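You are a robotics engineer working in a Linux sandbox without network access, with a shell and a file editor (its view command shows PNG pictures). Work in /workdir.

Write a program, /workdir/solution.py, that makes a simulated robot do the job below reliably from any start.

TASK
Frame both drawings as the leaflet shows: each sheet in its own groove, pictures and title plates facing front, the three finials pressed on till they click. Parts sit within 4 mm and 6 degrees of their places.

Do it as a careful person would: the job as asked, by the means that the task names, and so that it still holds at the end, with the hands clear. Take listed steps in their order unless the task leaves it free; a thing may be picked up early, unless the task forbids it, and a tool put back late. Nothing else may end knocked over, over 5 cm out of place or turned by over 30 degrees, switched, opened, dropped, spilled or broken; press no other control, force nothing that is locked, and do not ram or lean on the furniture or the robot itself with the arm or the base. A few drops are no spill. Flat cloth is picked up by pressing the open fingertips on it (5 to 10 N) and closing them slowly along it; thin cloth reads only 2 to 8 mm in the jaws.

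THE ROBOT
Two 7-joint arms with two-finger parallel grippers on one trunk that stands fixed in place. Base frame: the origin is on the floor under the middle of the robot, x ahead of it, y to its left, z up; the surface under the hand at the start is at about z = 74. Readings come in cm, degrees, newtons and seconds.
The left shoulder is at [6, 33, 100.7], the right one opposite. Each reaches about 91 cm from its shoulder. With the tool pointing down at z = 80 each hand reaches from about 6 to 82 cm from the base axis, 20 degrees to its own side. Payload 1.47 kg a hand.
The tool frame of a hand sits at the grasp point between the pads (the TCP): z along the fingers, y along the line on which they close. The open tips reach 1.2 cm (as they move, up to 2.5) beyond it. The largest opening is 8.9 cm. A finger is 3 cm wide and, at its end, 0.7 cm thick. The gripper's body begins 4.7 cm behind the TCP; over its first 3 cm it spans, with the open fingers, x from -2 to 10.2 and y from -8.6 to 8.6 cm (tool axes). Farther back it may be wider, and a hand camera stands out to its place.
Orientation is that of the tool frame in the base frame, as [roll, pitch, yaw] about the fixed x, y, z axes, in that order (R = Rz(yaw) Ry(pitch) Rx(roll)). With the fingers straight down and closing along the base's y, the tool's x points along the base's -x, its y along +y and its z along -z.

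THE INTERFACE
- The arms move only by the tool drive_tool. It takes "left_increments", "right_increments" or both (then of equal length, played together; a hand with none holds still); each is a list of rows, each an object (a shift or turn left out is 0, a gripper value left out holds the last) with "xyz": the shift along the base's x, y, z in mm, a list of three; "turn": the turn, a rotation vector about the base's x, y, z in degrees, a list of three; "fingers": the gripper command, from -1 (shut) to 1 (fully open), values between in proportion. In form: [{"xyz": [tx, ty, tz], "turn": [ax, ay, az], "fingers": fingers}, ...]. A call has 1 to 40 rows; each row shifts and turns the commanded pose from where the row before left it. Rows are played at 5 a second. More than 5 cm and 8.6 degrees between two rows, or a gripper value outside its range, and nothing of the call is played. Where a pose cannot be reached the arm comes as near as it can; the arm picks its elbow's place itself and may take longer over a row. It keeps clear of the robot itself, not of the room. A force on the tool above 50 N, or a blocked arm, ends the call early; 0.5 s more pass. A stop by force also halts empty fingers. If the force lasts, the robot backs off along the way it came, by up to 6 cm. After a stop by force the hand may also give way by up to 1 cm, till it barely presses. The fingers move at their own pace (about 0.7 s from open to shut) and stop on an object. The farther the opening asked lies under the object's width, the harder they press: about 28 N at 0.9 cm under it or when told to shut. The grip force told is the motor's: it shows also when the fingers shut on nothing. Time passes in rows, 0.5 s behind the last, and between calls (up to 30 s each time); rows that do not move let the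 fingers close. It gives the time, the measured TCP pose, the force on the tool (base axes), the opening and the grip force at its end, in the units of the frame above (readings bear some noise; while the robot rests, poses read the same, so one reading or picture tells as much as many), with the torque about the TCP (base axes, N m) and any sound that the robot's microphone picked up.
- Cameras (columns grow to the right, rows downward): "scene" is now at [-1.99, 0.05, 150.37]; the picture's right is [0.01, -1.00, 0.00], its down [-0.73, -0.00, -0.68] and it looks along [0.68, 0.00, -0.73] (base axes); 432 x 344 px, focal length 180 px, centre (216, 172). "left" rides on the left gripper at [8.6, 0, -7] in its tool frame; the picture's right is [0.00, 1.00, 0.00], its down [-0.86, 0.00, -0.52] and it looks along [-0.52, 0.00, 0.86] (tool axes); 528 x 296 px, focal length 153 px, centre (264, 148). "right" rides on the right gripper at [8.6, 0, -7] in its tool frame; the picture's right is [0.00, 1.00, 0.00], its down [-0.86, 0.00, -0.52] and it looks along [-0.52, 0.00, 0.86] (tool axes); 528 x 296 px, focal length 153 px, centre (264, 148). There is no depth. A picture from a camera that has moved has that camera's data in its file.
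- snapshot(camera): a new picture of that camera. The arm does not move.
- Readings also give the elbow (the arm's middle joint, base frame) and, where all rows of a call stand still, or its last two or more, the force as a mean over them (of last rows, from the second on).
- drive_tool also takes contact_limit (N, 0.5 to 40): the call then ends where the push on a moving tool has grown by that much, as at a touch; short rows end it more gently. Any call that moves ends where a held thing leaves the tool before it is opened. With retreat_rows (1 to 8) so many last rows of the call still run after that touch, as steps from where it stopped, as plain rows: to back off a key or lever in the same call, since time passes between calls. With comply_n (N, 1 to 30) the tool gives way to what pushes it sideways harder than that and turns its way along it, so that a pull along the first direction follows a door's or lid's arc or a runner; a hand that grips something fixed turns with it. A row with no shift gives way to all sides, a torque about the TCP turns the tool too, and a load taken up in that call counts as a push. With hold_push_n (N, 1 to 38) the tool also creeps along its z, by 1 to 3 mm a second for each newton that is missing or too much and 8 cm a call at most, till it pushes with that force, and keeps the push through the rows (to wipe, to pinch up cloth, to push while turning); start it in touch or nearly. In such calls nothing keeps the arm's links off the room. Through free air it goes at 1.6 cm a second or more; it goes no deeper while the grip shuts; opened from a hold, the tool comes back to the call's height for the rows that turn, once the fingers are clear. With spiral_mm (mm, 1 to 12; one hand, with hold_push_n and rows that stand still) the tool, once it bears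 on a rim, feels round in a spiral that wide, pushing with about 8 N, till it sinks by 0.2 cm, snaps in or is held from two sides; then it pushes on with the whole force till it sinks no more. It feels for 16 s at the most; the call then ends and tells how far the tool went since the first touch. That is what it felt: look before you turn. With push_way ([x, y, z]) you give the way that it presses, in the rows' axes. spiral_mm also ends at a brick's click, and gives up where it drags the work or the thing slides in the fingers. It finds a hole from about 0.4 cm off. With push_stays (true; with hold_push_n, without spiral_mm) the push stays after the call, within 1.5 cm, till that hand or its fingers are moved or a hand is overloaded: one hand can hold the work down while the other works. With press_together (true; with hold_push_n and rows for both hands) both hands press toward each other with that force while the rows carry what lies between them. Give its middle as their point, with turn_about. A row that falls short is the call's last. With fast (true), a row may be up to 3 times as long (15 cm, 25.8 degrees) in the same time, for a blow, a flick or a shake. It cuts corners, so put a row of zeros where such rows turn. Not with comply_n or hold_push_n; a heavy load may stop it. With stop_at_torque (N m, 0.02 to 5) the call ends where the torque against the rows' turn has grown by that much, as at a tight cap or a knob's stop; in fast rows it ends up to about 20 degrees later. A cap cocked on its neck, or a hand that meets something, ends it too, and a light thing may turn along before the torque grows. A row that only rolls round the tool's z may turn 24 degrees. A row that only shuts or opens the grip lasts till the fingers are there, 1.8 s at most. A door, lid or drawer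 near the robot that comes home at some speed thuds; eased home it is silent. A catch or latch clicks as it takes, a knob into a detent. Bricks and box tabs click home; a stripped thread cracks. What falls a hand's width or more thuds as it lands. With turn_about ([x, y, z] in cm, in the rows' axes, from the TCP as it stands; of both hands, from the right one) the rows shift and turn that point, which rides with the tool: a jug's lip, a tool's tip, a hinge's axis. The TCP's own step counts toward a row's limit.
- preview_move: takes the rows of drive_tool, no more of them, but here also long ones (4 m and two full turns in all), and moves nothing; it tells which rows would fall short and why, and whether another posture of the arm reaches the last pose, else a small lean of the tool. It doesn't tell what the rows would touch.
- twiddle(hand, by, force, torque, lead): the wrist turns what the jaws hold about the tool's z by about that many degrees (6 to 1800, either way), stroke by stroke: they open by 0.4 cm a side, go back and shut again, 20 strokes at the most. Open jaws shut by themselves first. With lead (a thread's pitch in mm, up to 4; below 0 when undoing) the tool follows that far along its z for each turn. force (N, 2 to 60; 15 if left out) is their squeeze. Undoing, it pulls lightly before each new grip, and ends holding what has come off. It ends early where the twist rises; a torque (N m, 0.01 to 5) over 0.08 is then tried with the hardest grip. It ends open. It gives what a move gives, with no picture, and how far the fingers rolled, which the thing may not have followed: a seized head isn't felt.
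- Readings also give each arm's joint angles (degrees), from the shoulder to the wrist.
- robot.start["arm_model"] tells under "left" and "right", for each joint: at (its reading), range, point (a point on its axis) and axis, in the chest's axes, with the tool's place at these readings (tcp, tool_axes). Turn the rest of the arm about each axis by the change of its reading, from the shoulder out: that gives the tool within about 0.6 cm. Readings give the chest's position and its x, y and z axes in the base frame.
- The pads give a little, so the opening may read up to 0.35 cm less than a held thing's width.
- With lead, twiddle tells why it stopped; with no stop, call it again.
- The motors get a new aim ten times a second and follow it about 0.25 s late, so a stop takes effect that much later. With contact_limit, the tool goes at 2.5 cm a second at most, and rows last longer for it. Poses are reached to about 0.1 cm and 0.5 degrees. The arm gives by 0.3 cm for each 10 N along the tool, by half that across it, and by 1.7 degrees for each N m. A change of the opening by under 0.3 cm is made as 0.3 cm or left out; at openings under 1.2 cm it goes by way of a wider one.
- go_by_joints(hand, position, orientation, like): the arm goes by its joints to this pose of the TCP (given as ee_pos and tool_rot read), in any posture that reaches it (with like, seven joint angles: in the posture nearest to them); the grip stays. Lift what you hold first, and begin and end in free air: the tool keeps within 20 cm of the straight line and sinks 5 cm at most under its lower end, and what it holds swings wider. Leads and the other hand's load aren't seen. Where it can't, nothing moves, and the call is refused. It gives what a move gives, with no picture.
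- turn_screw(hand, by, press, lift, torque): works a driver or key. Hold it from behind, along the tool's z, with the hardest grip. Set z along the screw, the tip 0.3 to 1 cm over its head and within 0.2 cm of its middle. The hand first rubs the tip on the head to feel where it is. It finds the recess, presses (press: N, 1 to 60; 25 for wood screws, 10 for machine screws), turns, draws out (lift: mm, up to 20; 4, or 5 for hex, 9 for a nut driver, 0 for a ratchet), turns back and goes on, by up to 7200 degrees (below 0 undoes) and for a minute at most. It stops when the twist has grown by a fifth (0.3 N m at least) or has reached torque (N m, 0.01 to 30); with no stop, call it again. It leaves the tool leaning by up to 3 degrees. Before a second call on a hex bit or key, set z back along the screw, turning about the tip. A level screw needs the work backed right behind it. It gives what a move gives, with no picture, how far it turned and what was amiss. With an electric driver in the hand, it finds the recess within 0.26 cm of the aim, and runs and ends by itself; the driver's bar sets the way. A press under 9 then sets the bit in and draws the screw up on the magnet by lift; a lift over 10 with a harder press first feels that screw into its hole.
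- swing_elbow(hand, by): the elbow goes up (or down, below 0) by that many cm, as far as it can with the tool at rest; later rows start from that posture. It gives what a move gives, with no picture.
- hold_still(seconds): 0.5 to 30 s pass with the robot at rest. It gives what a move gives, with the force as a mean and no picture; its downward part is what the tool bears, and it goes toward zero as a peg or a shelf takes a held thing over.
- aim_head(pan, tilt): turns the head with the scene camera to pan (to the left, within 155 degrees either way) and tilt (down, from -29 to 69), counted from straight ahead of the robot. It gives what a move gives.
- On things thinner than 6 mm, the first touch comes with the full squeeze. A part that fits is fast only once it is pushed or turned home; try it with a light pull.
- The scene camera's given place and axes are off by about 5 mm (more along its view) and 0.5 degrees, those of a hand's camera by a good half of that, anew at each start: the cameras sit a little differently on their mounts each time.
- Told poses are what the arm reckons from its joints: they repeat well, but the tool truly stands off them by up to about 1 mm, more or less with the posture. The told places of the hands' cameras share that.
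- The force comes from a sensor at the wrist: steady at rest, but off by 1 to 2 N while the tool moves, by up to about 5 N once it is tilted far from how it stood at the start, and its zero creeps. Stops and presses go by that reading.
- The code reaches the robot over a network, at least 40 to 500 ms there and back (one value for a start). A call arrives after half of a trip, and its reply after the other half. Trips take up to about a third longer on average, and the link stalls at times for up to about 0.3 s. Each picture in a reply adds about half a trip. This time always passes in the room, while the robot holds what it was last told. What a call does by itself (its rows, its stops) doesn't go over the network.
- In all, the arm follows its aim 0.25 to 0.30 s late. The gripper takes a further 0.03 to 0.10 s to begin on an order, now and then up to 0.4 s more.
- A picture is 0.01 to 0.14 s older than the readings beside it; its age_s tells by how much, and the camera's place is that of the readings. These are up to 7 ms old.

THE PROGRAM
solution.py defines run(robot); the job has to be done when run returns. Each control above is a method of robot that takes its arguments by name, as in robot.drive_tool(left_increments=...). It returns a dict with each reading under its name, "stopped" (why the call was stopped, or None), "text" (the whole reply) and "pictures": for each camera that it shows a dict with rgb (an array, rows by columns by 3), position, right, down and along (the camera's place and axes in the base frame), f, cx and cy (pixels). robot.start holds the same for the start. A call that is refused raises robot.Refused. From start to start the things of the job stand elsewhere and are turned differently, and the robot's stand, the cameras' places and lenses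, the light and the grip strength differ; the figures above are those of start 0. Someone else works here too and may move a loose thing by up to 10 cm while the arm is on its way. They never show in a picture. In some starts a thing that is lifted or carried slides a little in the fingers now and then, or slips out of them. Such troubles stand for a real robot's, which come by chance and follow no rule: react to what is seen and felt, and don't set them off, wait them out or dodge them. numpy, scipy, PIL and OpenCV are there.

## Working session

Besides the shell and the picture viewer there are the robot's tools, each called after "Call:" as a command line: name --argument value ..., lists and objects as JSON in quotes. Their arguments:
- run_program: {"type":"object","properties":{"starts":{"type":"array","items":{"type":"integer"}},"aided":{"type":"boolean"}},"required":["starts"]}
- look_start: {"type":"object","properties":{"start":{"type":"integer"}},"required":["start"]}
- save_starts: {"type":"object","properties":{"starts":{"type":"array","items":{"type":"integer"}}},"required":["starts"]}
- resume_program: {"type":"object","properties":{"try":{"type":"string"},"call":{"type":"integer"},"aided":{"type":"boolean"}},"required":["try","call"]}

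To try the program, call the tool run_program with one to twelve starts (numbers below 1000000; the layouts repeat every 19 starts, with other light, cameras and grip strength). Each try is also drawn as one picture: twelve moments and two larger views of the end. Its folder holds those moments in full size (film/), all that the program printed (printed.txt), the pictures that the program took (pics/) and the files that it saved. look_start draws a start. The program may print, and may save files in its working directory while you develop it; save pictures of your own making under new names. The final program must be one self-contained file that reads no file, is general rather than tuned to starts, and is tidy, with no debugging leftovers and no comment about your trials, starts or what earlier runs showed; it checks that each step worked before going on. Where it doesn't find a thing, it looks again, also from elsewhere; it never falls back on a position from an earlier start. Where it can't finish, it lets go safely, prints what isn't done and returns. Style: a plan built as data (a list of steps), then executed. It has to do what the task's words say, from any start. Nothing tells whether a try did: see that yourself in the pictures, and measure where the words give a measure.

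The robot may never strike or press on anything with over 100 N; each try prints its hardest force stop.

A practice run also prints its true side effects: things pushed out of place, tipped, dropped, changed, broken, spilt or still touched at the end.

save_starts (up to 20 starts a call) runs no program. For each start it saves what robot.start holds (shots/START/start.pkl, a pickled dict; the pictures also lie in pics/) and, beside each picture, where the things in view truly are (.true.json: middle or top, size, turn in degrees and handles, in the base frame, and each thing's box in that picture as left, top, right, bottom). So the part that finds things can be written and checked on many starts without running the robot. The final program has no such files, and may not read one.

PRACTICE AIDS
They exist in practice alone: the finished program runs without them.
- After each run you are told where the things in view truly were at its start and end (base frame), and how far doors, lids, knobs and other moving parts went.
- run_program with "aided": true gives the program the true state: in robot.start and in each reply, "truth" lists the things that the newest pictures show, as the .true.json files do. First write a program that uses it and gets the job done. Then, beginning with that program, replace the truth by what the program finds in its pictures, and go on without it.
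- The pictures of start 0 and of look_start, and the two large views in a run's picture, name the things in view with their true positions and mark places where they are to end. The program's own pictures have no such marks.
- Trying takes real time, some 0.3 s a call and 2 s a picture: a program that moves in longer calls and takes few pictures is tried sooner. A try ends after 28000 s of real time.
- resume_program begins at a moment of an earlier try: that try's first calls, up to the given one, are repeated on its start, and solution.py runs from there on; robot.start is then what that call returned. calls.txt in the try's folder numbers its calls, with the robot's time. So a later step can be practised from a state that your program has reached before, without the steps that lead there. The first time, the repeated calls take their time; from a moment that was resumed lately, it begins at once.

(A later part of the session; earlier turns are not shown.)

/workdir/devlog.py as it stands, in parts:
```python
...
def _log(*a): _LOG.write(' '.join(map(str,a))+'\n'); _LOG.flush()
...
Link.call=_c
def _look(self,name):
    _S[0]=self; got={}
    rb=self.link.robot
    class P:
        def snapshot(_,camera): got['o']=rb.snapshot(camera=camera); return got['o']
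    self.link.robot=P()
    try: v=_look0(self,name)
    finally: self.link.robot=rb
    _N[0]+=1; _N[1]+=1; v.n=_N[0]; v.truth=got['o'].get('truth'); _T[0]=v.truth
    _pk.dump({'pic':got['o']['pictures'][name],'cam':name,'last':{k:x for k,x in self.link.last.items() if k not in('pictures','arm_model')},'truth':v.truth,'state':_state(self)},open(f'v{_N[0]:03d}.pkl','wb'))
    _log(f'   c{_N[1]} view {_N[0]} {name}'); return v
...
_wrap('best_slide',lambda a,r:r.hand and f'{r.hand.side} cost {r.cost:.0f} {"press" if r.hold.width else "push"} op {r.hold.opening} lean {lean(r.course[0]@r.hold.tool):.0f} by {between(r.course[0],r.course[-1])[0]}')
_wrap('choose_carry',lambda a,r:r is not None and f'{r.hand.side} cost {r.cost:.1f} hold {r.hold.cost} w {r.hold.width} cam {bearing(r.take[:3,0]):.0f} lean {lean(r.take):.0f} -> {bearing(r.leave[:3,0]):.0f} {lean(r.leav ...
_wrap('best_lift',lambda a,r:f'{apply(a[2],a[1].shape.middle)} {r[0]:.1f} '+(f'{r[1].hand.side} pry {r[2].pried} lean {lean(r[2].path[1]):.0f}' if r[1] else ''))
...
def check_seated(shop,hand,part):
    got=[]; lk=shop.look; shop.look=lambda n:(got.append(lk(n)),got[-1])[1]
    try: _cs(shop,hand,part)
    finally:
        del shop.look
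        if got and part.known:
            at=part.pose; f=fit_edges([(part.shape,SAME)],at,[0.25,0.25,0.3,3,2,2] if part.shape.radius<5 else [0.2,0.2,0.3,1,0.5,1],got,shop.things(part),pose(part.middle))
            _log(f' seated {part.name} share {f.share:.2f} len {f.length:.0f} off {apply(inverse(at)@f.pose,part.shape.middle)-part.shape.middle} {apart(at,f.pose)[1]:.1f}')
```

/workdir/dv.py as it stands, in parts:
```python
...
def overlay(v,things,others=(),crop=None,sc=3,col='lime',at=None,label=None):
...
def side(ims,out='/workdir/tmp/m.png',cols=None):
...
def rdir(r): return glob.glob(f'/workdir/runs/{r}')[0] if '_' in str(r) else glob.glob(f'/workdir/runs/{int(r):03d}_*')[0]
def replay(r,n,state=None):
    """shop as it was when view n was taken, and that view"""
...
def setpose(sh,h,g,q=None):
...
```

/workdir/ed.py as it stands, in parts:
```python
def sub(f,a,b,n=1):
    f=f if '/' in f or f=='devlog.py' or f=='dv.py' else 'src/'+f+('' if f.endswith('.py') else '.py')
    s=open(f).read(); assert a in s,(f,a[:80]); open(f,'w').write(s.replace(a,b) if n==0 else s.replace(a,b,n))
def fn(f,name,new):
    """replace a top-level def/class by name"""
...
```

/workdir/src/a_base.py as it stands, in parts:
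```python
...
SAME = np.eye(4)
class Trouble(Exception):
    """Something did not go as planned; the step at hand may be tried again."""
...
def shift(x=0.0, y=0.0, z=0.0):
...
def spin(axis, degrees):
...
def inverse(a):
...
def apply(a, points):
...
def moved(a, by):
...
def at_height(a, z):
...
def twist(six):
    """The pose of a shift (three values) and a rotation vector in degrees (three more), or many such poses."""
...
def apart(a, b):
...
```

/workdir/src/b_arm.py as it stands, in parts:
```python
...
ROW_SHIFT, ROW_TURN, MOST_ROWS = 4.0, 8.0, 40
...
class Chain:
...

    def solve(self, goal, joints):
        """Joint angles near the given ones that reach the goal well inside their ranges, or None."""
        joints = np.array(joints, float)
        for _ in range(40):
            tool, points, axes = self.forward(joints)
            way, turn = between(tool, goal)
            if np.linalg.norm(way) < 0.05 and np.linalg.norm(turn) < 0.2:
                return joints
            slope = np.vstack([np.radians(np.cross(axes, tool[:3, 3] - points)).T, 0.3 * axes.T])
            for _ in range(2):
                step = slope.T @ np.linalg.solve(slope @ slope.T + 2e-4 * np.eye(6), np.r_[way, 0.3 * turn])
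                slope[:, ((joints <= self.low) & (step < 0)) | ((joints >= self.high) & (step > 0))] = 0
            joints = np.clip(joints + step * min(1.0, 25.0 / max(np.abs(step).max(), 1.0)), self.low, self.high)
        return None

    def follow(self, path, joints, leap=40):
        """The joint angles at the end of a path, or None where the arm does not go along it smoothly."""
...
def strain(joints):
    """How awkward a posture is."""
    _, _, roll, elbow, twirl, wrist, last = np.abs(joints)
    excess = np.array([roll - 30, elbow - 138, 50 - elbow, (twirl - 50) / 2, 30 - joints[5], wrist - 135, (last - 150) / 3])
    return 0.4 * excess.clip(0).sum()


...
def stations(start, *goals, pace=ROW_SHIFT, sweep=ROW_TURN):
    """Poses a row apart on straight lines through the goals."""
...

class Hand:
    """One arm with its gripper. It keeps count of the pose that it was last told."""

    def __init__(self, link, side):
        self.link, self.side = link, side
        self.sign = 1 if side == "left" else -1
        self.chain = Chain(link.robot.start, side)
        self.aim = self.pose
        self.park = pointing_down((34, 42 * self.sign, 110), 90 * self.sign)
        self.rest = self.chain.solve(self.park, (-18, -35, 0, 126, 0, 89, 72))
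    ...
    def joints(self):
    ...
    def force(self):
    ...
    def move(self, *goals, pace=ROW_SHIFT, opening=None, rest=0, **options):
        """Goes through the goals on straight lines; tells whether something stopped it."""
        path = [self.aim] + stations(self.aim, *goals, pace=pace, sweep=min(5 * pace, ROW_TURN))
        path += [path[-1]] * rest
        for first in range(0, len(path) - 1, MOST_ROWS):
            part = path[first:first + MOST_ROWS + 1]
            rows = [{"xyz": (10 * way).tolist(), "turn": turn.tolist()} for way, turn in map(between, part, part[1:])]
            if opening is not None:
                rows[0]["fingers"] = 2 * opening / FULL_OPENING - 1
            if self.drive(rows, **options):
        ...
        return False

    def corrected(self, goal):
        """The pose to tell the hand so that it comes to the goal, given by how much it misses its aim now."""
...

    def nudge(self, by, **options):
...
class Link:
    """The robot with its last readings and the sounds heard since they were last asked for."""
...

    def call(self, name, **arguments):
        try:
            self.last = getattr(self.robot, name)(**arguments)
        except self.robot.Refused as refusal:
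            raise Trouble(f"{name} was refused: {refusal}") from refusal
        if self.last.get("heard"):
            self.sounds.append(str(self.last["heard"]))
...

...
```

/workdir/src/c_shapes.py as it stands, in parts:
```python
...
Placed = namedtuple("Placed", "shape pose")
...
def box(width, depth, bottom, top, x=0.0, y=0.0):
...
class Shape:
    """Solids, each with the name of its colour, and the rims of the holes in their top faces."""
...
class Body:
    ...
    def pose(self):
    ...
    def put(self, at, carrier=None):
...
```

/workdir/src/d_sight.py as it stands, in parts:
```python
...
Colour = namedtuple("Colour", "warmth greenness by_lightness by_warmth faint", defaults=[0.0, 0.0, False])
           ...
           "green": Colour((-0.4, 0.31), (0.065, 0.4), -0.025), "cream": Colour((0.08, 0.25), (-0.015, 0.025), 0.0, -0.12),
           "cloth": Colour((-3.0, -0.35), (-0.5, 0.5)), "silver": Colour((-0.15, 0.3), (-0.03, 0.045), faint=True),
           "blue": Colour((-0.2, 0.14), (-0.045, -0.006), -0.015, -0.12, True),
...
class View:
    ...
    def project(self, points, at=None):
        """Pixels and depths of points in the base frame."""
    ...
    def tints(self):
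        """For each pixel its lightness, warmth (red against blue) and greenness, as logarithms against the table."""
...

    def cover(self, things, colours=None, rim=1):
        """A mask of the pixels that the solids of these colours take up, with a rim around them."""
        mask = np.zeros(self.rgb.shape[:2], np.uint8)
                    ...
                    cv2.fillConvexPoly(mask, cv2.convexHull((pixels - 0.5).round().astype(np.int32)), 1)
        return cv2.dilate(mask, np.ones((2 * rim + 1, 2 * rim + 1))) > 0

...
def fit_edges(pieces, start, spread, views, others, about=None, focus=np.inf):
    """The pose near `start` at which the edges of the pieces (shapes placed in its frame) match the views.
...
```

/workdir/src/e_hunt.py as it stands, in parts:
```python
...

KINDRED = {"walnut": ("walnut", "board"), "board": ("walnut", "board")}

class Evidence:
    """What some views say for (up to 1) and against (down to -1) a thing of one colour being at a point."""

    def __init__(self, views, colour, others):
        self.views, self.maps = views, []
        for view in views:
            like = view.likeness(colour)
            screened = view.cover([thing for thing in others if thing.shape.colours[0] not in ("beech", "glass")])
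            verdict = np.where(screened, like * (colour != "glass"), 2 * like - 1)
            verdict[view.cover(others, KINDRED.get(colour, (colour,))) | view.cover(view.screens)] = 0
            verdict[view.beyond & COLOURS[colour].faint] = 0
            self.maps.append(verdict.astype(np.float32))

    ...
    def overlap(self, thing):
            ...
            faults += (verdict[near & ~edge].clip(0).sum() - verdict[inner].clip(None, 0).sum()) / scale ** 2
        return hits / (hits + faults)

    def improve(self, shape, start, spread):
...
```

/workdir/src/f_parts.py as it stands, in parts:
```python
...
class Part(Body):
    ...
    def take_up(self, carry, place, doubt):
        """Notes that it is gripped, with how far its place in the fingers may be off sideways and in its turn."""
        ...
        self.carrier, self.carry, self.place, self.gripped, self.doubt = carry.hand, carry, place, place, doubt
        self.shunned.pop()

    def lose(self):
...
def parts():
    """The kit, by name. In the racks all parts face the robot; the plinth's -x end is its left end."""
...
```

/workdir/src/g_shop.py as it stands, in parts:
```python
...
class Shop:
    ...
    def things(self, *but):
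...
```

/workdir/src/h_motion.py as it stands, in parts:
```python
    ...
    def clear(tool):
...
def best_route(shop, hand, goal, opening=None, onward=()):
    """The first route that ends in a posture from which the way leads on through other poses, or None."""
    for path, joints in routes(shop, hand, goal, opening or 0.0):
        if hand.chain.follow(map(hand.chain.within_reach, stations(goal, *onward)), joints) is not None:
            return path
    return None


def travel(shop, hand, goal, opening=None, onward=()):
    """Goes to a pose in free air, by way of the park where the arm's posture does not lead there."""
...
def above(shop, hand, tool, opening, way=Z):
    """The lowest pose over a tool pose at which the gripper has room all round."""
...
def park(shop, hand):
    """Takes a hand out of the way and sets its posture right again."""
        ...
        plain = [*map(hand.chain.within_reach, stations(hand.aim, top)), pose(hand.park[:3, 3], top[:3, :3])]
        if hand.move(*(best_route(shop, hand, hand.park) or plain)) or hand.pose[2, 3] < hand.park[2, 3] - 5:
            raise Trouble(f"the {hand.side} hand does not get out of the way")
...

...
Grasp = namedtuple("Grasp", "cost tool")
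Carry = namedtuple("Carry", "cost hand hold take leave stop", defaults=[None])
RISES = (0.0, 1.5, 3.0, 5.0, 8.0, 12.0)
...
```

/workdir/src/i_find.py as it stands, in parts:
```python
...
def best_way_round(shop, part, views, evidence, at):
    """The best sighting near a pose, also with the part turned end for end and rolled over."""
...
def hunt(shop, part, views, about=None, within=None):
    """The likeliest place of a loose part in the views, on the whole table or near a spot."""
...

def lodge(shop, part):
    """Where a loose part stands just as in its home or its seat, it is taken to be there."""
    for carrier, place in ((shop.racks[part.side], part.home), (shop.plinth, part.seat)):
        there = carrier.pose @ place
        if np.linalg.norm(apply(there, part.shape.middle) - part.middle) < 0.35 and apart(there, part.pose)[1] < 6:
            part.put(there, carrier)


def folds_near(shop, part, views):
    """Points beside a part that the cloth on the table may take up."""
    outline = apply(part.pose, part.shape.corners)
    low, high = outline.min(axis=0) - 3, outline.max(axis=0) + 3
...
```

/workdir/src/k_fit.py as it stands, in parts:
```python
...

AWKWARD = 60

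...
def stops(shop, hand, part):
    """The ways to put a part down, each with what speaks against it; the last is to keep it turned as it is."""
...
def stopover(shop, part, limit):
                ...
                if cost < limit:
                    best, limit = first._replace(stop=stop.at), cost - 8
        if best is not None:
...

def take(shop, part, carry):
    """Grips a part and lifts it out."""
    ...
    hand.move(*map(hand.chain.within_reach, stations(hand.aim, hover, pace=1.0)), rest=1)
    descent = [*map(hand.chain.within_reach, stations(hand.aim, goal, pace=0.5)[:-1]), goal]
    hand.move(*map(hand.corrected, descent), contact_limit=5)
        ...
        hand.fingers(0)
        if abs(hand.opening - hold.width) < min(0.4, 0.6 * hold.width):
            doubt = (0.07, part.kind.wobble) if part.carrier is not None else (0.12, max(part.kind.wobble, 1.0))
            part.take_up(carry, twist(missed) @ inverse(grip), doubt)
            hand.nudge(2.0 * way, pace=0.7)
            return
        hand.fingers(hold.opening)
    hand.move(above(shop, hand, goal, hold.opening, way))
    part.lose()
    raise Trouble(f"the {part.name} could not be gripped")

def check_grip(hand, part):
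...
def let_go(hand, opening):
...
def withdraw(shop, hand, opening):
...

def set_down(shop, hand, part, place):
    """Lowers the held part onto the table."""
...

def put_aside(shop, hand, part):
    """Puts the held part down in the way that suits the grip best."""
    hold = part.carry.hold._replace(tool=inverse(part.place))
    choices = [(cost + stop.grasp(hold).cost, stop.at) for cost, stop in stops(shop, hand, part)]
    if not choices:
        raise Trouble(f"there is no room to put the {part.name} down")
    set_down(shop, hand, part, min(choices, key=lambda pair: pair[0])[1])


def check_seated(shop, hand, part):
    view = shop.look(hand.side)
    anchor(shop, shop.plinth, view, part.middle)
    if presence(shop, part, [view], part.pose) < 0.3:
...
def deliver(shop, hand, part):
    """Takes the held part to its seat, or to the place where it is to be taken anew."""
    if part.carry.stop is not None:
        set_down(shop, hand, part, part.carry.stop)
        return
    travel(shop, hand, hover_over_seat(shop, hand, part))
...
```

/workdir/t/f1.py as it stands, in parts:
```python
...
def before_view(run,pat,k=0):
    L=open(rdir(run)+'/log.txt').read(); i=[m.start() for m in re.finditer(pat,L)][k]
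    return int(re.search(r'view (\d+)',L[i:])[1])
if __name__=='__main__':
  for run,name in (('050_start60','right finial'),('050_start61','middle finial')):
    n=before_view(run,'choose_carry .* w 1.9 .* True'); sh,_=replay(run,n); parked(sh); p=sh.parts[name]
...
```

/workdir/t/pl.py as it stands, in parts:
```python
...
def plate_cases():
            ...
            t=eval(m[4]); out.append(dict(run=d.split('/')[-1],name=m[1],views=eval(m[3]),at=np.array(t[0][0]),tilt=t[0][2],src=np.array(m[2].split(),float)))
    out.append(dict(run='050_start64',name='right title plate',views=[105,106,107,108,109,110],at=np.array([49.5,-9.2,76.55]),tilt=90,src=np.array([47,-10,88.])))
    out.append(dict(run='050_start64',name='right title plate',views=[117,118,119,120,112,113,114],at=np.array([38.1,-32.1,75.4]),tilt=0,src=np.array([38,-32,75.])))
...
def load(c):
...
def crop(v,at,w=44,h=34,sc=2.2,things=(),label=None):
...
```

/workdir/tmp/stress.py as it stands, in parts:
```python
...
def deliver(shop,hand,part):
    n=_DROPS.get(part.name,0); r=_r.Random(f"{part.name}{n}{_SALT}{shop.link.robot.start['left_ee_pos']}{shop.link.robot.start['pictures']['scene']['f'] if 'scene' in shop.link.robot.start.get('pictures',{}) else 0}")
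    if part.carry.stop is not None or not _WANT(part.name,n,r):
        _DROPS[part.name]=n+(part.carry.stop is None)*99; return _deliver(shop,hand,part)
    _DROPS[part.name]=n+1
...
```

```bash
cd /workdir; ./py - <<'E'
exec(open('dv.py').read())
sh,_=replay('050_start69',103); h=sh.hands['right']; c=h.chain; p=sh.parts['right title plate']
q0=h.joints.copy(); g0=h.pose
sh2,_=replay('050_start69',105); goal=sh2.hands['right'].pose; p.place=sh2.parts[p.name].place; p.carrier=h
setpose(sh,h,moved(g0,-2*Z),q0)
print(q0, best_route(sh,h,goal) is not None)
for z in (84,88,92,96,100):
    q=q0; path=stations(h.aim,at_height(h.aim,z),at_height(goal,z),goal); out=[]
    for a in path:
        q=c.solve(a,q)
        if q is None: break
        out.append(q.round())
    print(z,len(path),len(out)); 
    if z in(84,92): print(np.array(out)[::2])
E
```

```text
[   9.7    2.6   -6.2  146.8   -1.4   14.7 -176.5] True
84 8 0
[]
88 9 0
92 11 0
[]
96 13 0
100 15 0
```

```bash
cd /workdir; ./py - <<'E'
from ed import *
sub('b_arm','''        joints = np.array(joints, float)
        for _ in range(40):''','''        joints = np.array(joints, float)
        low, high = np.minimum(self.low, joints - 1), np.maximum(self.high, joints + 1)
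        for _ in range(40):''') if False else None
sub('b_arm','''    def solve(self, goal, joints):
        """Joint angles near the given ones that reach the goal well inside their ranges, or None."""
        joints = np.array(joints, float)
''','''    def solve(self, goal, joints):
        """Joint angles near the given ones that reach the goal and come no nearer to their stops, or None."""
        joints = np.array(joints, float)
        low, high = np.minimum(self.low, joints), np.maximum(self.high, joints)
''')
sub('b_arm','((joints <= self.low) & (step < 0)) | ((joints >= self.high) & (step > 0))','((joints <= low) & (step < 0)) | ((joints >= high) & (step > 0))')
sub('b_arm','1.0)), self.low, self.high)','1.0)), low, high)')
sub('b_arm','''    return 0.4 * excess.clip(0).sum()
''','''    return 0.4 * excess.clip(0).sum() + 0.03 * (excess[[1, 4, 6]].clip(0) ** 2).sum() + max(last - 166, 0)
''')
sub('b_arm','''class Hand:
''','''def rows_along(path):
    return [{"xyz": (10 * way).tolist(), "turn": turn.tolist()} for way, turn in map(between, path, path[1:])]


class Hand:
''')
sub('b_arm','''            rows = [{"xyz": (10 * way).tolist(), "turn": turn.tolist()} for way, turn in map(between, part, part[1:])]
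''','''            rows = rows_along(part)
''')
sub('b_arm','''    def corrected(self, goal):''','''    def gets_along(self, path):
        """Whether the robot itself expects to keep to a path."""
        marks = [self.aim] + path[::-int(np.ceil(len(path) / MOST_ROWS))][::-1]
        return f"{self.side} hand would fall short" not in self.link.ask("preview_move", **{f"{self.side}_increments": rows_along(marks)})

    def corrected(self, goal):''')
sub('b_arm','''    def call(self, name, **arguments):
        try:
            self.last = getattr(self.robot, name)(**arguments)
        except self.robot.Refused as refusal:
            raise Trouble(f"{name} was refused: {refusal}") from refusal
''','''    def ask(self, name, **arguments):
        try:
            return getattr(self.robot, name)(**arguments)
        except self.robot.Refused as refusal:
            raise Trouble(f"{name} was refused: {refusal}") from refusal

    def call(self, name, **arguments):
        self.last = self.ask(name, **arguments)
''')
sub('h_motion','''        if hand.chain.follow(map(hand.chain.within_reach, stations(goal, *onward)), joints) is not None:
''','''        if hand.chain.follow(map(hand.chain.within_reach, stations(goal, *onward)), joints) is not None and hand.gets_along(path):
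''')
sub('h_motion','''hand.pose[2, 3] < hand.park[2, 3] - 5:''','''hand.pose[2, 3] < hand.park[2, 3] - 9:''')
sub('h_motion','''Carry = namedtuple("Carry", "cost hand hold take leave stop", defaults=[None])''','''Carry = namedtuple("Carry", "cost hand hold take leave stopover", defaults=[False])''')
sub('k_fit','first._replace(stop=stop.at)','first._replace(stopover=True)')
fn('k_fit','set_down','''
def set_down(shop, hand, part, goal):
    """Lowers the held part onto the table, with the hand near the given pose."""
    opening = part.carry.hold.opening
    travel(shop, hand, above(shop, hand, moved(goal, 1.5 * Z), opening))
    hand.move(hand.corrected(moved(goal, -0.5 * Z)), pace=0.25, contact_limit=3)
    check_grip(hand, part)
    part.put(goal @ part.place)
    let_go(hand, opening)
    withdraw(shop, hand, opening)
''')
fn('k_fit','put_aside','''
def put_aside(shop, hand, part):
    """Puts the held part down in the way that suits the grip best."""
    hold, best = part.carry.hold._replace(tool=inverse(part.place)), Grasp(np.inf, None)
    for cost, stop in stops(shop, hand, part):
        grasp = stop.grasp(hold)
        if cost + grasp.cost <= best.cost:
            best = Grasp(cost + grasp.cost, stop.at @ hold.tool if grasp.tool is None else grasp.tool)
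    if best.tool is None:
        raise Trouble(f"there is no room to put the {part.name} down")
    set_down(shop, hand, part, best.tool)
''')
sub('k_fit','''    if part.carry.stop is not None:
        set_down(shop, hand, part, part.carry.stop)
''','''    if part.carry.stopover:
        set_down(shop, hand, part, part.carry.leave)
''')
sub('k_fit','''        if abs(hand.opening - hold.width) < min(0.4, 0.6 * hold.width):
            doubt = (0.07, part.kind.wobble) if part.carrier is not None else (0.12, max(part.kind.wobble, 1.0))
            part.take_up(carry, twist(missed) @ inverse(grip), doubt)
            hand.nudge(2.0 * way, pace=0.7)
            return
''','''        if abs(hand.opening - hold.width) < min(0.4, 0.6 * hold.width) and comes_free(hand, part, way):
            doubt = (0.07, part.kind.wobble) if part.carrier is not None else (0.12, max(part.kind.wobble, 1.0))
            part.take_up(carry, twist(missed) @ inverse(grip), doubt)
            return
''')
sub('k_fit','''def take(shop, part, carry):''','''def comes_free(hand, part, way):
    """Lifts a gripped part a little. Where it sticks in something or weighs too much, it is lowered again."""
    start, empty = hand.aim, hand.force[2]
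    try:
        hand.nudge(2.0 * way, pace=0.7)
    except Slipped:
        part.lose()
        raise
    if hand.force[2] > empty - 3.0:
        return True
    hand.move(start, pace=0.4, contact_limit=10)
    return False


def take(shop, part, carry):''')
sub('k_fit','''    start, empty = hand.aim, hand.force[2]
''','''    start = hand.aim
''')
sub('k_fit','def comes_free(hand, part, way):','def comes_free(hand, part, way, unladen):')
sub('k_fit','hand.force[2] > empty - 3.0','hand.force[2] > unladen[2] - 3.0')
sub('k_fit','comes_free(hand, part, way):','comes_free(hand, part, way, unladen):')
sub('k_fit','''    descent = [*map(''','''    unladen = hand.force
    descent = [*map(''')
fn('i_find','lodge','''
def lodge(shop, part):
    """Where a loose part stands just as in its home or its seat, it is taken to be there.
    A plate may lean too far in its slot, so it is not taken to be seated."""
    places = [(shop.racks[part.side], part.home)] + [(shop.plinth, part.seat)] * (part.kind.name != "plate")
    for (carrier, place), turn in itertools.product(places, part.kind.alike):
        there = carrier.pose @ place @ turn
        tilt = np.degrees(np.arccos(min(there[:3, 2] @ part.pose[:3, 2], 1)))
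        if np.linalg.norm(apply(there, part.shape.middle) - part.middle) < 0.4 and tilt < 6 and apart(there, part.pose)[1] < 15:
            part.put(there, carrier)
''')
sub('devlog.py',"{r.stop is not None}","{r.stopover}")
sub('devlog.py',"def _look(self,name):","""_ask=Link.ask
def _a(self,name,**k):
    if name!='preview_move': return _ask(self,name,**k)
    _N[1]+=1; o=_ask(self,name,**k)
    if any('short' in x for x in o): _log(f'  PREVIEW c{_N[1]} n{len([*k.values()][0])}',o['text'][:200])
    return o
Link.ask=_a
def _look(self,name):""")
E
sed -i 's/part.carry.stop is not None/part.carry.stopover/; s/(part.carry.stop is None)/(not part.carry.stopover)/' tmp/stress.py; grep -n 'stop\b' src/*.py | head
```

```text
src/k_fit.py:79:        for cost, stop in stops(shop, hand, part):
src/k_fit.py:80:            first = plan_carry(start, stop, limit - cost)
src/k_fit.py:82:                second = plan_carry(Stance(shop, hand, part, stop.at), seat, min(limit - first.cost, AWKWARD))
src/k_fit.py:262:    for cost, stop in stops(shop, hand, part):
src/k_fit.py:263:        grasp = stop.grasp(hold)
src/k_fit.py:265:            best = Grasp(cost + grasp.cost, stop.at @ hold.tool if grasp.tool is None else grasp.tool)
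```

```bash
cd /workdir; ./py - <<'E'
from ed import *
fn('k_fit','comes_free','')
sub('k_fit',''' and comes_free(hand, part, way, unladen):''',':')
sub('k_fit','''            part.take_up(carry, twist(missed) @ inverse(grip), doubt)
            return
''','''            part.take_up(carry, twist(missed) @ inverse(grip), doubt)
            hand.nudge(2.0 * way, pace=0.7)
            if hand.force[2] > unladen[2] - HEAVIEST:
                return
            hand.nudge(-2.0 * way, pace=0.4, contact_limit=10)
''')
sub('k_fit','AWKWARD = 60','AWKWARD, HEAVIEST = 60, 3.0')
sub('k_fit','''    hand.move(above(shop, hand, goal, hold.opening, way))
    part.lose()
''','''    part.lose()
    hand.move(above(shop, hand, goal, hold.opening, way))
''')
sub('k_fit','''    """Takes the held part to its seat, or to the place where it is to be taken anew."""
''','''    """Takes the held part to its seat, or to the place where it is to be taken anew."""
    part.shunned.clear()
''')
sub('f_parts','''        self.shunned.pop()
''','')
import re,glob,numpy as np
D=[]
for f in glob.glob('runs/0[235]*/log.txt'):
    R=[(int(m[1]),float(m[2]),float(m[3]),m[0]) for m in re.finditer(r'c\d+ t\S+ drive . n(\d+) \[.*?\] F \[.*?, .*?, (.*?)\] op (\S+)',open(f).read())]
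    for a,b,c,d in zip(R,R[1:],R[2:],R[3:]):
        if c[0]==1 and d[0]==3 and b[2]-c[2]>0.5 and c[2]>0.1 and abs(d[2]-c[2])<0.2 and abs(c[2]-5.05)>0.2: D.append((d[1]-a[1],f[5:16],d[3][:5],c[2]))
D.sort(); print(len(D),D[:8])
E
```

```text
1079 [(-7.0, '050_start59', 'c112 ', 3.04), (-2.7, '039_start52', 'c736 ', 1.88), (-1.7000000000000002, '025_start10', 'c217 ', 0.28), (-1.5, '036_start39', 'c41 t', 2.99), (-1.5, '039_start51', 'c423 ', 0.27), (-1.4, '039_start47', 'c206 ', 0.27), (-1.4, '039_start51', 'c848 ', 3.21), (-1.3, '027_start21', 'c319 ', 3.19)]
```

```bash
cd /workdir; ./py - <<'E'
from ed import *
sub('d_sight','"silver": Colour((-0.15, 0.3), (-0.03, 0.045), faint=True)','"silver": Colour((-0.2, 0.14), (-0.04, 0.04), faint=True)')
sub('d_sight','''    def cover(self, things, colours=None, rim=1):
        """A mask of the pixels that the solids of these colours take up, with a rim around them."""''','''    def gleam(self, things):
        """For each pixel, from 0 to 1, how well it stands out: it is lighter than the table around, or wood is behind it."""
        lightness = np.uint8(np.clip(128 + 100 * self.tints[0], 0, 255))
        around = cv2.medianBlur(np.where(self.cover(things + self.screens), np.uint8(128), lightness), 51)
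        return np.maximum(np.clip((lightness - (around + 6.0)) / 8, 0, 1), self.cover(things, ("walnut", "beech"), -2))

    def cover(self, things, colours=None, rim=1):
        """A mask of the pixels that the solids of these colours take up, with a rim added or taken off."""''')
sub('d_sight','''        return cv2.dilate(mask, np.ones((2 * rim + 1, 2 * rim + 1))) > 0''','''        return (cv2.dilate if rim > 0 else cv2.erode)(mask, np.ones((2 * abs(rim) + 1,) * 2)) > 0''')
sub('e_hunt','''KINDRED = {"walnut": ("walnut", "board"), "board": ("walnut", "board")}''','''KINDRED = {"walnut": ("walnut", "board"), "board": ("walnut", "board"), "silver": ("glass", "blue", "cream")}''')
sub('e_hunt','''        self.views, self.maps = views, []
''','''        self.views, self.maps, self.mirrors = views, [], colour == "silver"
''')
sub('e_hunt','''            verdict = np.where(screened, like * (colour != "glass"), 2 * like - 1)
''','''            verdict = np.where(screened, like * (colour != "glass"), 2 * like - 1)
            if self.mirrors:
                verdict = 1.15 * like * view.gleam(others) - 0.15
''')
sub('e_hunt','''        return hits / (hits + faults)
''','''        return np.interp(hits / (hits + faults), (0, 1), (0.4 * self.mirrors, 1))
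''')
sub('e_hunt','''    """What some views say for (up to 1) and against (down to -1) a thing of one colour being at a point."""''','''    """What some views say for (up to 1) and against (down to -1) a thing of one colour being at a point.
    Silver mirrors its surroundings, so it counts only where it gleams, and little speaks against it."""''')
E
cat > t/p1.py <<'E'
exec(open('/workdir/t/pl.py').read())
ims=[]; res=[]
for i,c in enumerate(plate_cases()):
    if not re.search(sys.argv[1],c['name']): continue
    sh,p,V=load(c); t0=time.time()
    if i==18: c['at']=np.array([47.3,-27.3,75.5]); V=V[:4]
    s=hunt(sh,p,V[:4],c['src'],26); m=apply(s.pose,p.shape.middle); o=f"{i} {c['name'][:5]} tilt {c['tilt']} hunt {s.merit:.2f} err {np.linalg.norm(m-c['at']):.1f}"
    if len(V)>4:
        W=V[4:]; ev=Evidence(W,p.shape.colours[0],sh.things(p)); s2=best_way_round(sh,p,W,ev,s.pose); o+=f" close {s2.merit:.2f}"
        if s2.merit<0.72: s2=max(s2,hunt(sh,p,W,m,13),key=lambda x:x.merit)
        o+=f" {s2.merit:.2f} err {np.linalg.norm(apply(s2.pose,p.shape.middle)-c['at']):.1f} up {s2.pose[2,:3]}"
    else: s2=s
    print(o,f'{time.time()-t0:.0f}s',flush=True); res.append((i,s2.pose))
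    ims+=[crop(v,c['at'],40,28,things=[Placed(p.shape,s2.pose)],label=f"{i} v{v.n}") for v in (V+V)[1:7]]
side(ims,cols=6); pickle.dump(res,open(f'/workdir/tmp/plates_{sys.argv[1]}.pkl','wb'))
E
(./py t/p1.py left > tmp/o1.txt; cp tmp/m.png tmp/m_left.png) ; ./py t/p1.py right; cat tmp/o1.txt
```

```text
0 right tilt 90 hunt 0.98 err 0.2 close 0.91 0.91 err 0.1 up [-0.  1. -0.] 6s
3 right tilt 90 hunt 0.92 err 0.0 close 0.94 0.94 err 0.1 up [ 0. -1.  0.] 6s
7 right tilt 90 hunt 0.73 err 25.7 close 0.58 0.71 err 29.3 up [-0. -0.  1.] 8s
10 right tilt 90 hunt 0.96 err 0.1 close 0.68 0.68 err 0.1 up [-0.  1. -0.] 8s
12 right tilt 8 hunt 0.87 err 0.2 close 0.77 0.77 err 0.2 up [0.01 0.2  0.98] 4s
15 right tilt 0 hunt 0.87 err 0.1 close 0.86 0.86 err 0.1 up [-0. -0.  1.] 5s
16 right tilt 90 hunt 0.98 err 0.0 close 0.91 0.91 err 0.2 up [-0.    1.    0.07] 6s
17 right tilt 0 hunt 0.82 err 0.1 close 0.75 0.75 err 0.1 up [0. 0. 1.] 5s
18 right tilt 90 hunt 0.95 err 1.5 5s
1 left  tilt 107 hunt 0.92 err 0.2 close 0.79 0.79 err 0.2 up [0.25 0.92 0.29] 5s
2 left  tilt 15 hunt 0.91 err 0.1 close 0.89 0.89 err 0.1 up [-0.26 -0.    0.97] 5s
4 left  tilt 73 hunt 0.91 err 0.3 close 0.84 0.84 err 0.2 up [-0.39  0.87  0.29] 4s
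5 left  tilt 1 hunt 0.83 err 0.2 close 0.87 0.87 err 0.3 up [-0.    0.2   0.98] 5s
6 left  tilt 90 hunt 1.01 err 0.1 close 0.93 0.93 err 0.1 up [ 0.  1. -0.] 5s
8 left  tilt 90 hunt 0.71 err 19.8 close 0.05 0.05 err 19.8 up [-0.  1.  0.] 8s
9 left  tilt 1 hunt 0.92 err 0.1 close 0.90 0.90 err 0.1 up [-0. -0.  1.] 4s
11 left  tilt 90 hunt 0.83 err 0.1 close 0.92 0.92 err 0.1 up [-0.  1.  0.] 4s
13 left  tilt 10 hunt 0.05 err 32.3 close 0.00 0.05 err 29.1 up [-0.  1.  0.] 7s
14 left  tilt 90 hunt 0.78 err 0.1 close 0.83 0.83 err 0.1 up [-0.  1.  0.] 5s
```

```bash
cd /workdir; ./py - <<'E'
exec(open('/workdir/t/pl.py').read())
ims=[]; C=plate_cases(); R=dict(pickle.load(open('tmp/plates_left.pkl','rb'))+pickle.load(open('tmp/plates_right.pkl','rb')))
for i in (7,8,13):
    c=C[i]; sh,p,V=load(c); ev=Evidence(V,p.shape.colours[0],sh.things(p)); m=apply(R[i],p.shape.middle); print(i,c['run'],c['at'],m,[n for n,q in sh.parts.items() if not q.known])
    for k,at in ((1,c['at']),(2,c['at']),(2,m)):
        v=V[k]; ims.append(crop(v,at,50,36,2,things=[Placed(p.shape,R[i])]))
        x,y=np.clip(v.project(at)[0],(50,36),v.size-(50,36)).astype(int)
        ims.append(Image.fromarray(np.uint8(127+127*ev.maps[k][y-36:y+36,x-50:x+50])).resize((200,144)).convert('RGB'))
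side(ims,cols=6)
E
```

```text
7 039_start51 [ 51.6 -27.4  77.8] [ 78.32 -15.66  75.38] ['right title plate']
8 039_start52 [43.2  8.4 74.1] [60.64 -0.92 74.15] ['left title plate', 'right drawing', 'right mount', 'middle finial']
13 039_start57 [56.2 30.  76.4] [42.87  4.26 74.15] ['left title plate', 'right finial']
```

View /workdir/tmp/m.png

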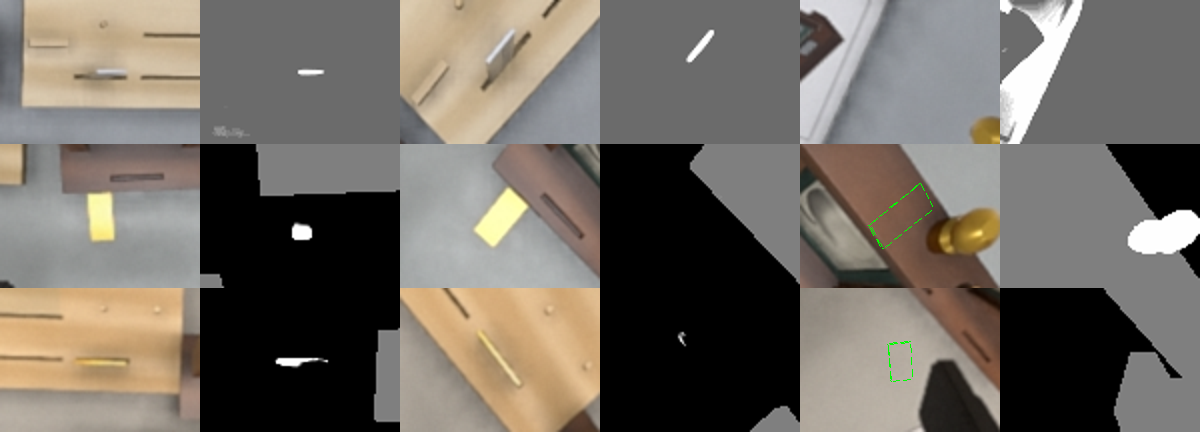

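```bash
cd /workdir; ./py - <<'E'
exec(open('/workdir/t/pl.py').read())
ims=[]
for r in ('050_start59','050_start60','050_start65','050_start62'):
    L=open(rdir(r)+'/log.txt').read(); n=int(re.search(r'view (\d+)',L[L.index('STEP set the plinth'):])[1])
    sh,_=replay(r,n); _,v=replay(r,1); v.camera=sh.cameras['scene']; print(r,[b.pose[:2,3] for b in sh.racks.values()])
    im=overlay(v,[],[],(140,30,300,150),4); D=ImageDraw.Draw(im)
    for x in (75,80,85,90,95):
        P=(v.project(np.array([[x,sh.midline+25,74],[x,sh.midline-25,74.]]))[0]-(140,30))*4; D.line([*P[0],*P[1]],fill='red'); D.text(tuple(P[1]),str(x),fill='blue')
    ims.append(im)
side(ims,cols=2)
C=plate_cases(); R=dict(pickle.load(open('tmp/plates_left.pkl','rb')))
for i,c in enumerate(C):
    if 'left' not in c['name']: continue
    sh,p,V=load(c); o=[]
    for v in V[1:4]:
        x,y=v.project(c['at']+(1.35*Z if c['tilt']<20 else 0))[0].astype(int); l,w,g=(t[y,x] for t in v.tints)
        m=v.cover([b.placed for b in sh.racks.values()],None,-3)&~v.cover(sh.things(*sh.racks.values())+v.screens,None,3)
        W,G=v.tints[1][m],v.tints[2][m]
        o.append(f'{w:.2f},{g:.2f} b {np.median(W):.2f},{np.percentile(G,98):.2f},{np.percentile(G-0.15*W,98):.3f}' if m.sum()>50 else f'{w:.2f},{g:.2f}')
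    print(i,c['tilt'],' | '.join(o))
E
```

```text
050_start59 [array([61.83, 33.09]), array([ 61.84, -26.88])]
050_start60 [array([66.41, 39.98]), array([ 67.02, -22.04])]
050_start65 [array([71.88, 22.89]), array([ 71.9 , -36.92])]
050_start62 [array([61.96, 28.04]), array([ 61.2 , -32.75])]
1 107 0.94,0.30 b 0.36,0.07,0.008 | 0.98,0.29 b 0.36,0.07,0.003 | 0.98,0.29 b 0.38,0.07,0.006
2 15 0.41,0.11 b 0.36,0.09,0.007 | 0.46,0.18 b 0.34,0.08,0.005 | 0.49,0.15 b 0.34,0.09,0.005
4 73 1.00,0.30 b 0.35,0.07,0.020 | 1.02,0.30 b 0.33,0.07,0.021 | 1.01,0.30 b 0.37,0.06,-0.003
5 1 0.40,0.15 b 0.36,0.07,0.016 | 0.53,0.15 b 0.33,0.06,0.000 | 0.70,0.22 b 0.31,0.06,-0.001
6 90 0.41,0.16 b 0.36,0.07,-0.002 | 0.64,0.24 b 0.34,0.06,-0.001 | 0.98,0.28 b 0.33,0.07,0.023
8 90 0.36,0.16 b 0.36,0.07,0.008 | 0.32,0.14 b 0.34,0.06,-0.001 | 0.56,0.22 b 0.35,0.06,-0.002
9 1 0.24,0.01 b 0.35,0.17,0.171 | 0.34,0.12 b 0.33,0.17,0.175 | 0.58,0.18 b 0.31,0.16,0.159
11 90 0.50,0.20 b 0.34,0.17,0.192 | 0.86,0.27 b 0.34,0.07,0.008 | 0.91,0.28 b 0.33,0.09,0.016
13 10 0.56,0.17 b 0.35,0.07,0.019 | 0.35,0.07 b 0.35,0.07,0.015 | 0.40,0.08 b 0.38,0.08,0.009
14 90 0.27,0.13 b 0.37,0.08,0.018 | 0.55,0.23 b 0.34,0.07,0.019 | 0.88,0.29 b 0.33,0.06,-0.000
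```

View /workdir/tmp/m.png

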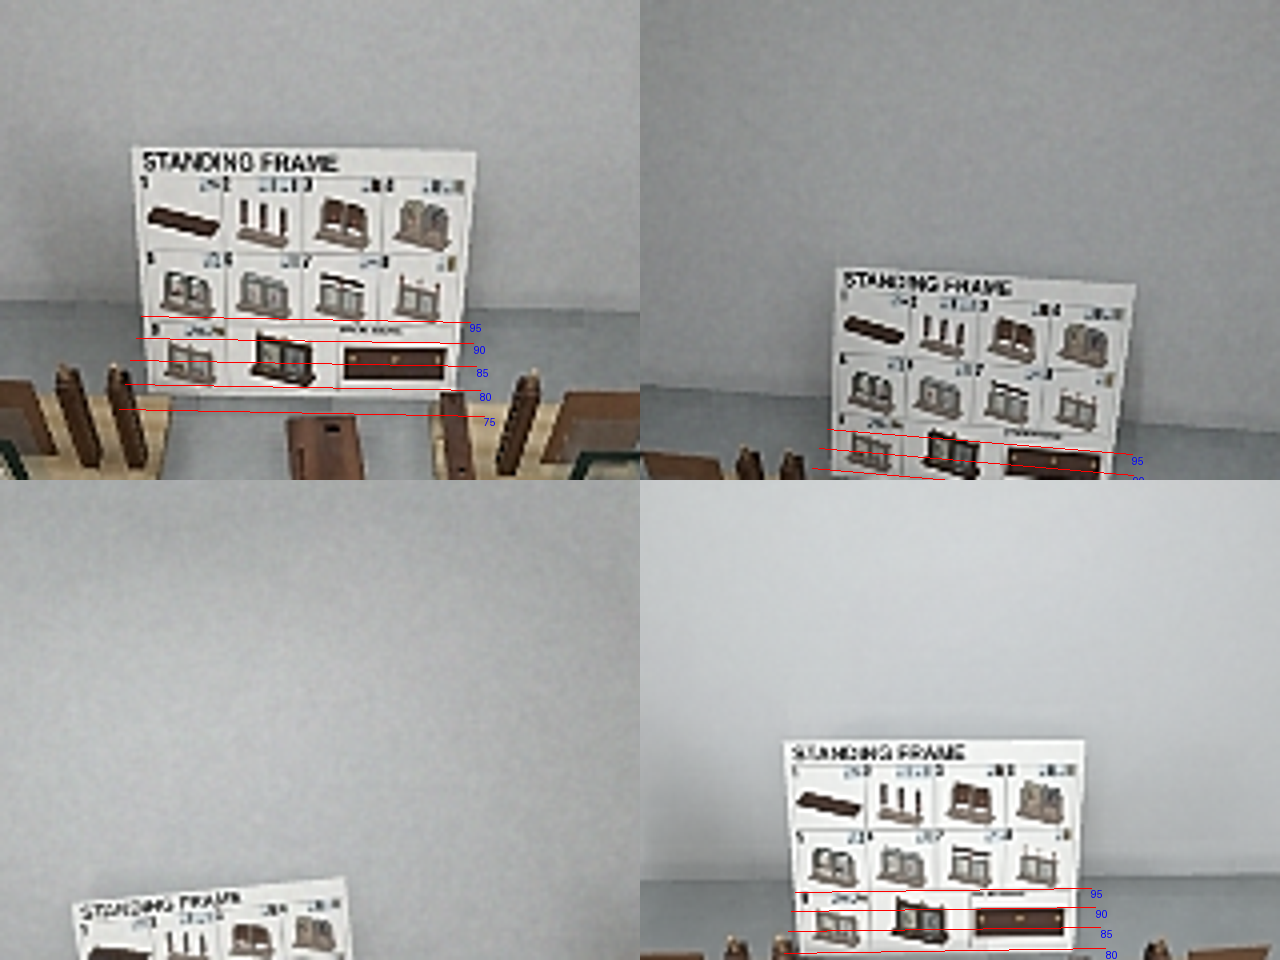

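```bash
cd /workdir; ./py - <<'E'
exec(open('/workdir/t/pl.py').read())
board=Shape(('paper',box(48,0.3,0,36)))
ims=[]
for r in ('050_start59','050_start60','050_start65','050_start62','050_start61','050_start66'):
    L=open(rdir(r)+'/log.txt').read(); n=int(re.search(r'view (\d+)',L[L.index('STEP set the plinth'):])[1])
    sh,_=replay(r,n); V=[]
    for k in range(1,n):
        v=replay(r,k)[1]; v.camera=sh.cameras[v.camera.name]; V.append(v)
    x0=max(b.pose[0,3] for b in sh.racks.values())
    best=None
    for tilt in (10,18,26,34):
      for w,h in ((48,36),(46,34),(46,40),(48,42)):
        B=Shape(('paper',box(w,0.3,0,h))); f=fit_edges([(B,SAME)],shift(x0+16.3,sh.midline,74)@spin(Z,-90)@spin(X,-tilt),[1.5,1,0.1,3,0.1,0.5],V,sh.things())
        if best is None or f.support>best[0].support: best=(f,w,h,B)
    f,w,h,B=best; print(r,f'{x0:.1f} {sh.midline:.1f}',f.pose[:3,3],f.pose[:3,2],w,h,f'{f.share:.2f}')
    if len(ims)<4: ims+=[overlay(V[k],[Placed(B,f.pose)],[],None,1.0) for k in (0,4)]
side(ims,cols=2)
E
```

```text
050_start59 61.8 3.1 [77.72  5.2  74.56] [ 0.49 -0.    0.87] 46 40 0.66
050_start60 67.0 9.0 [83.15 11.33 74.37] [ 0.5  -0.    0.87] 46 34 0.65
050_start65 71.9 -7.0 [87.74 -6.44 74.64] [0.49 0.   0.87] 46 34 0.60
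050_start62 62.0 -2.4 [79.12 -3.05 74.3 ] [ 0.51 -0.    0.86] 46 34 0.62
050_start61 66.9 2.8 [83.27  0.26 74.39] [0.5  0.   0.87] 46 40 0.63
050_start66 67.1 -2.0 [84.01 -1.5  74.49] [ 0.5  -0.    0.87] 46 34 0.60
```

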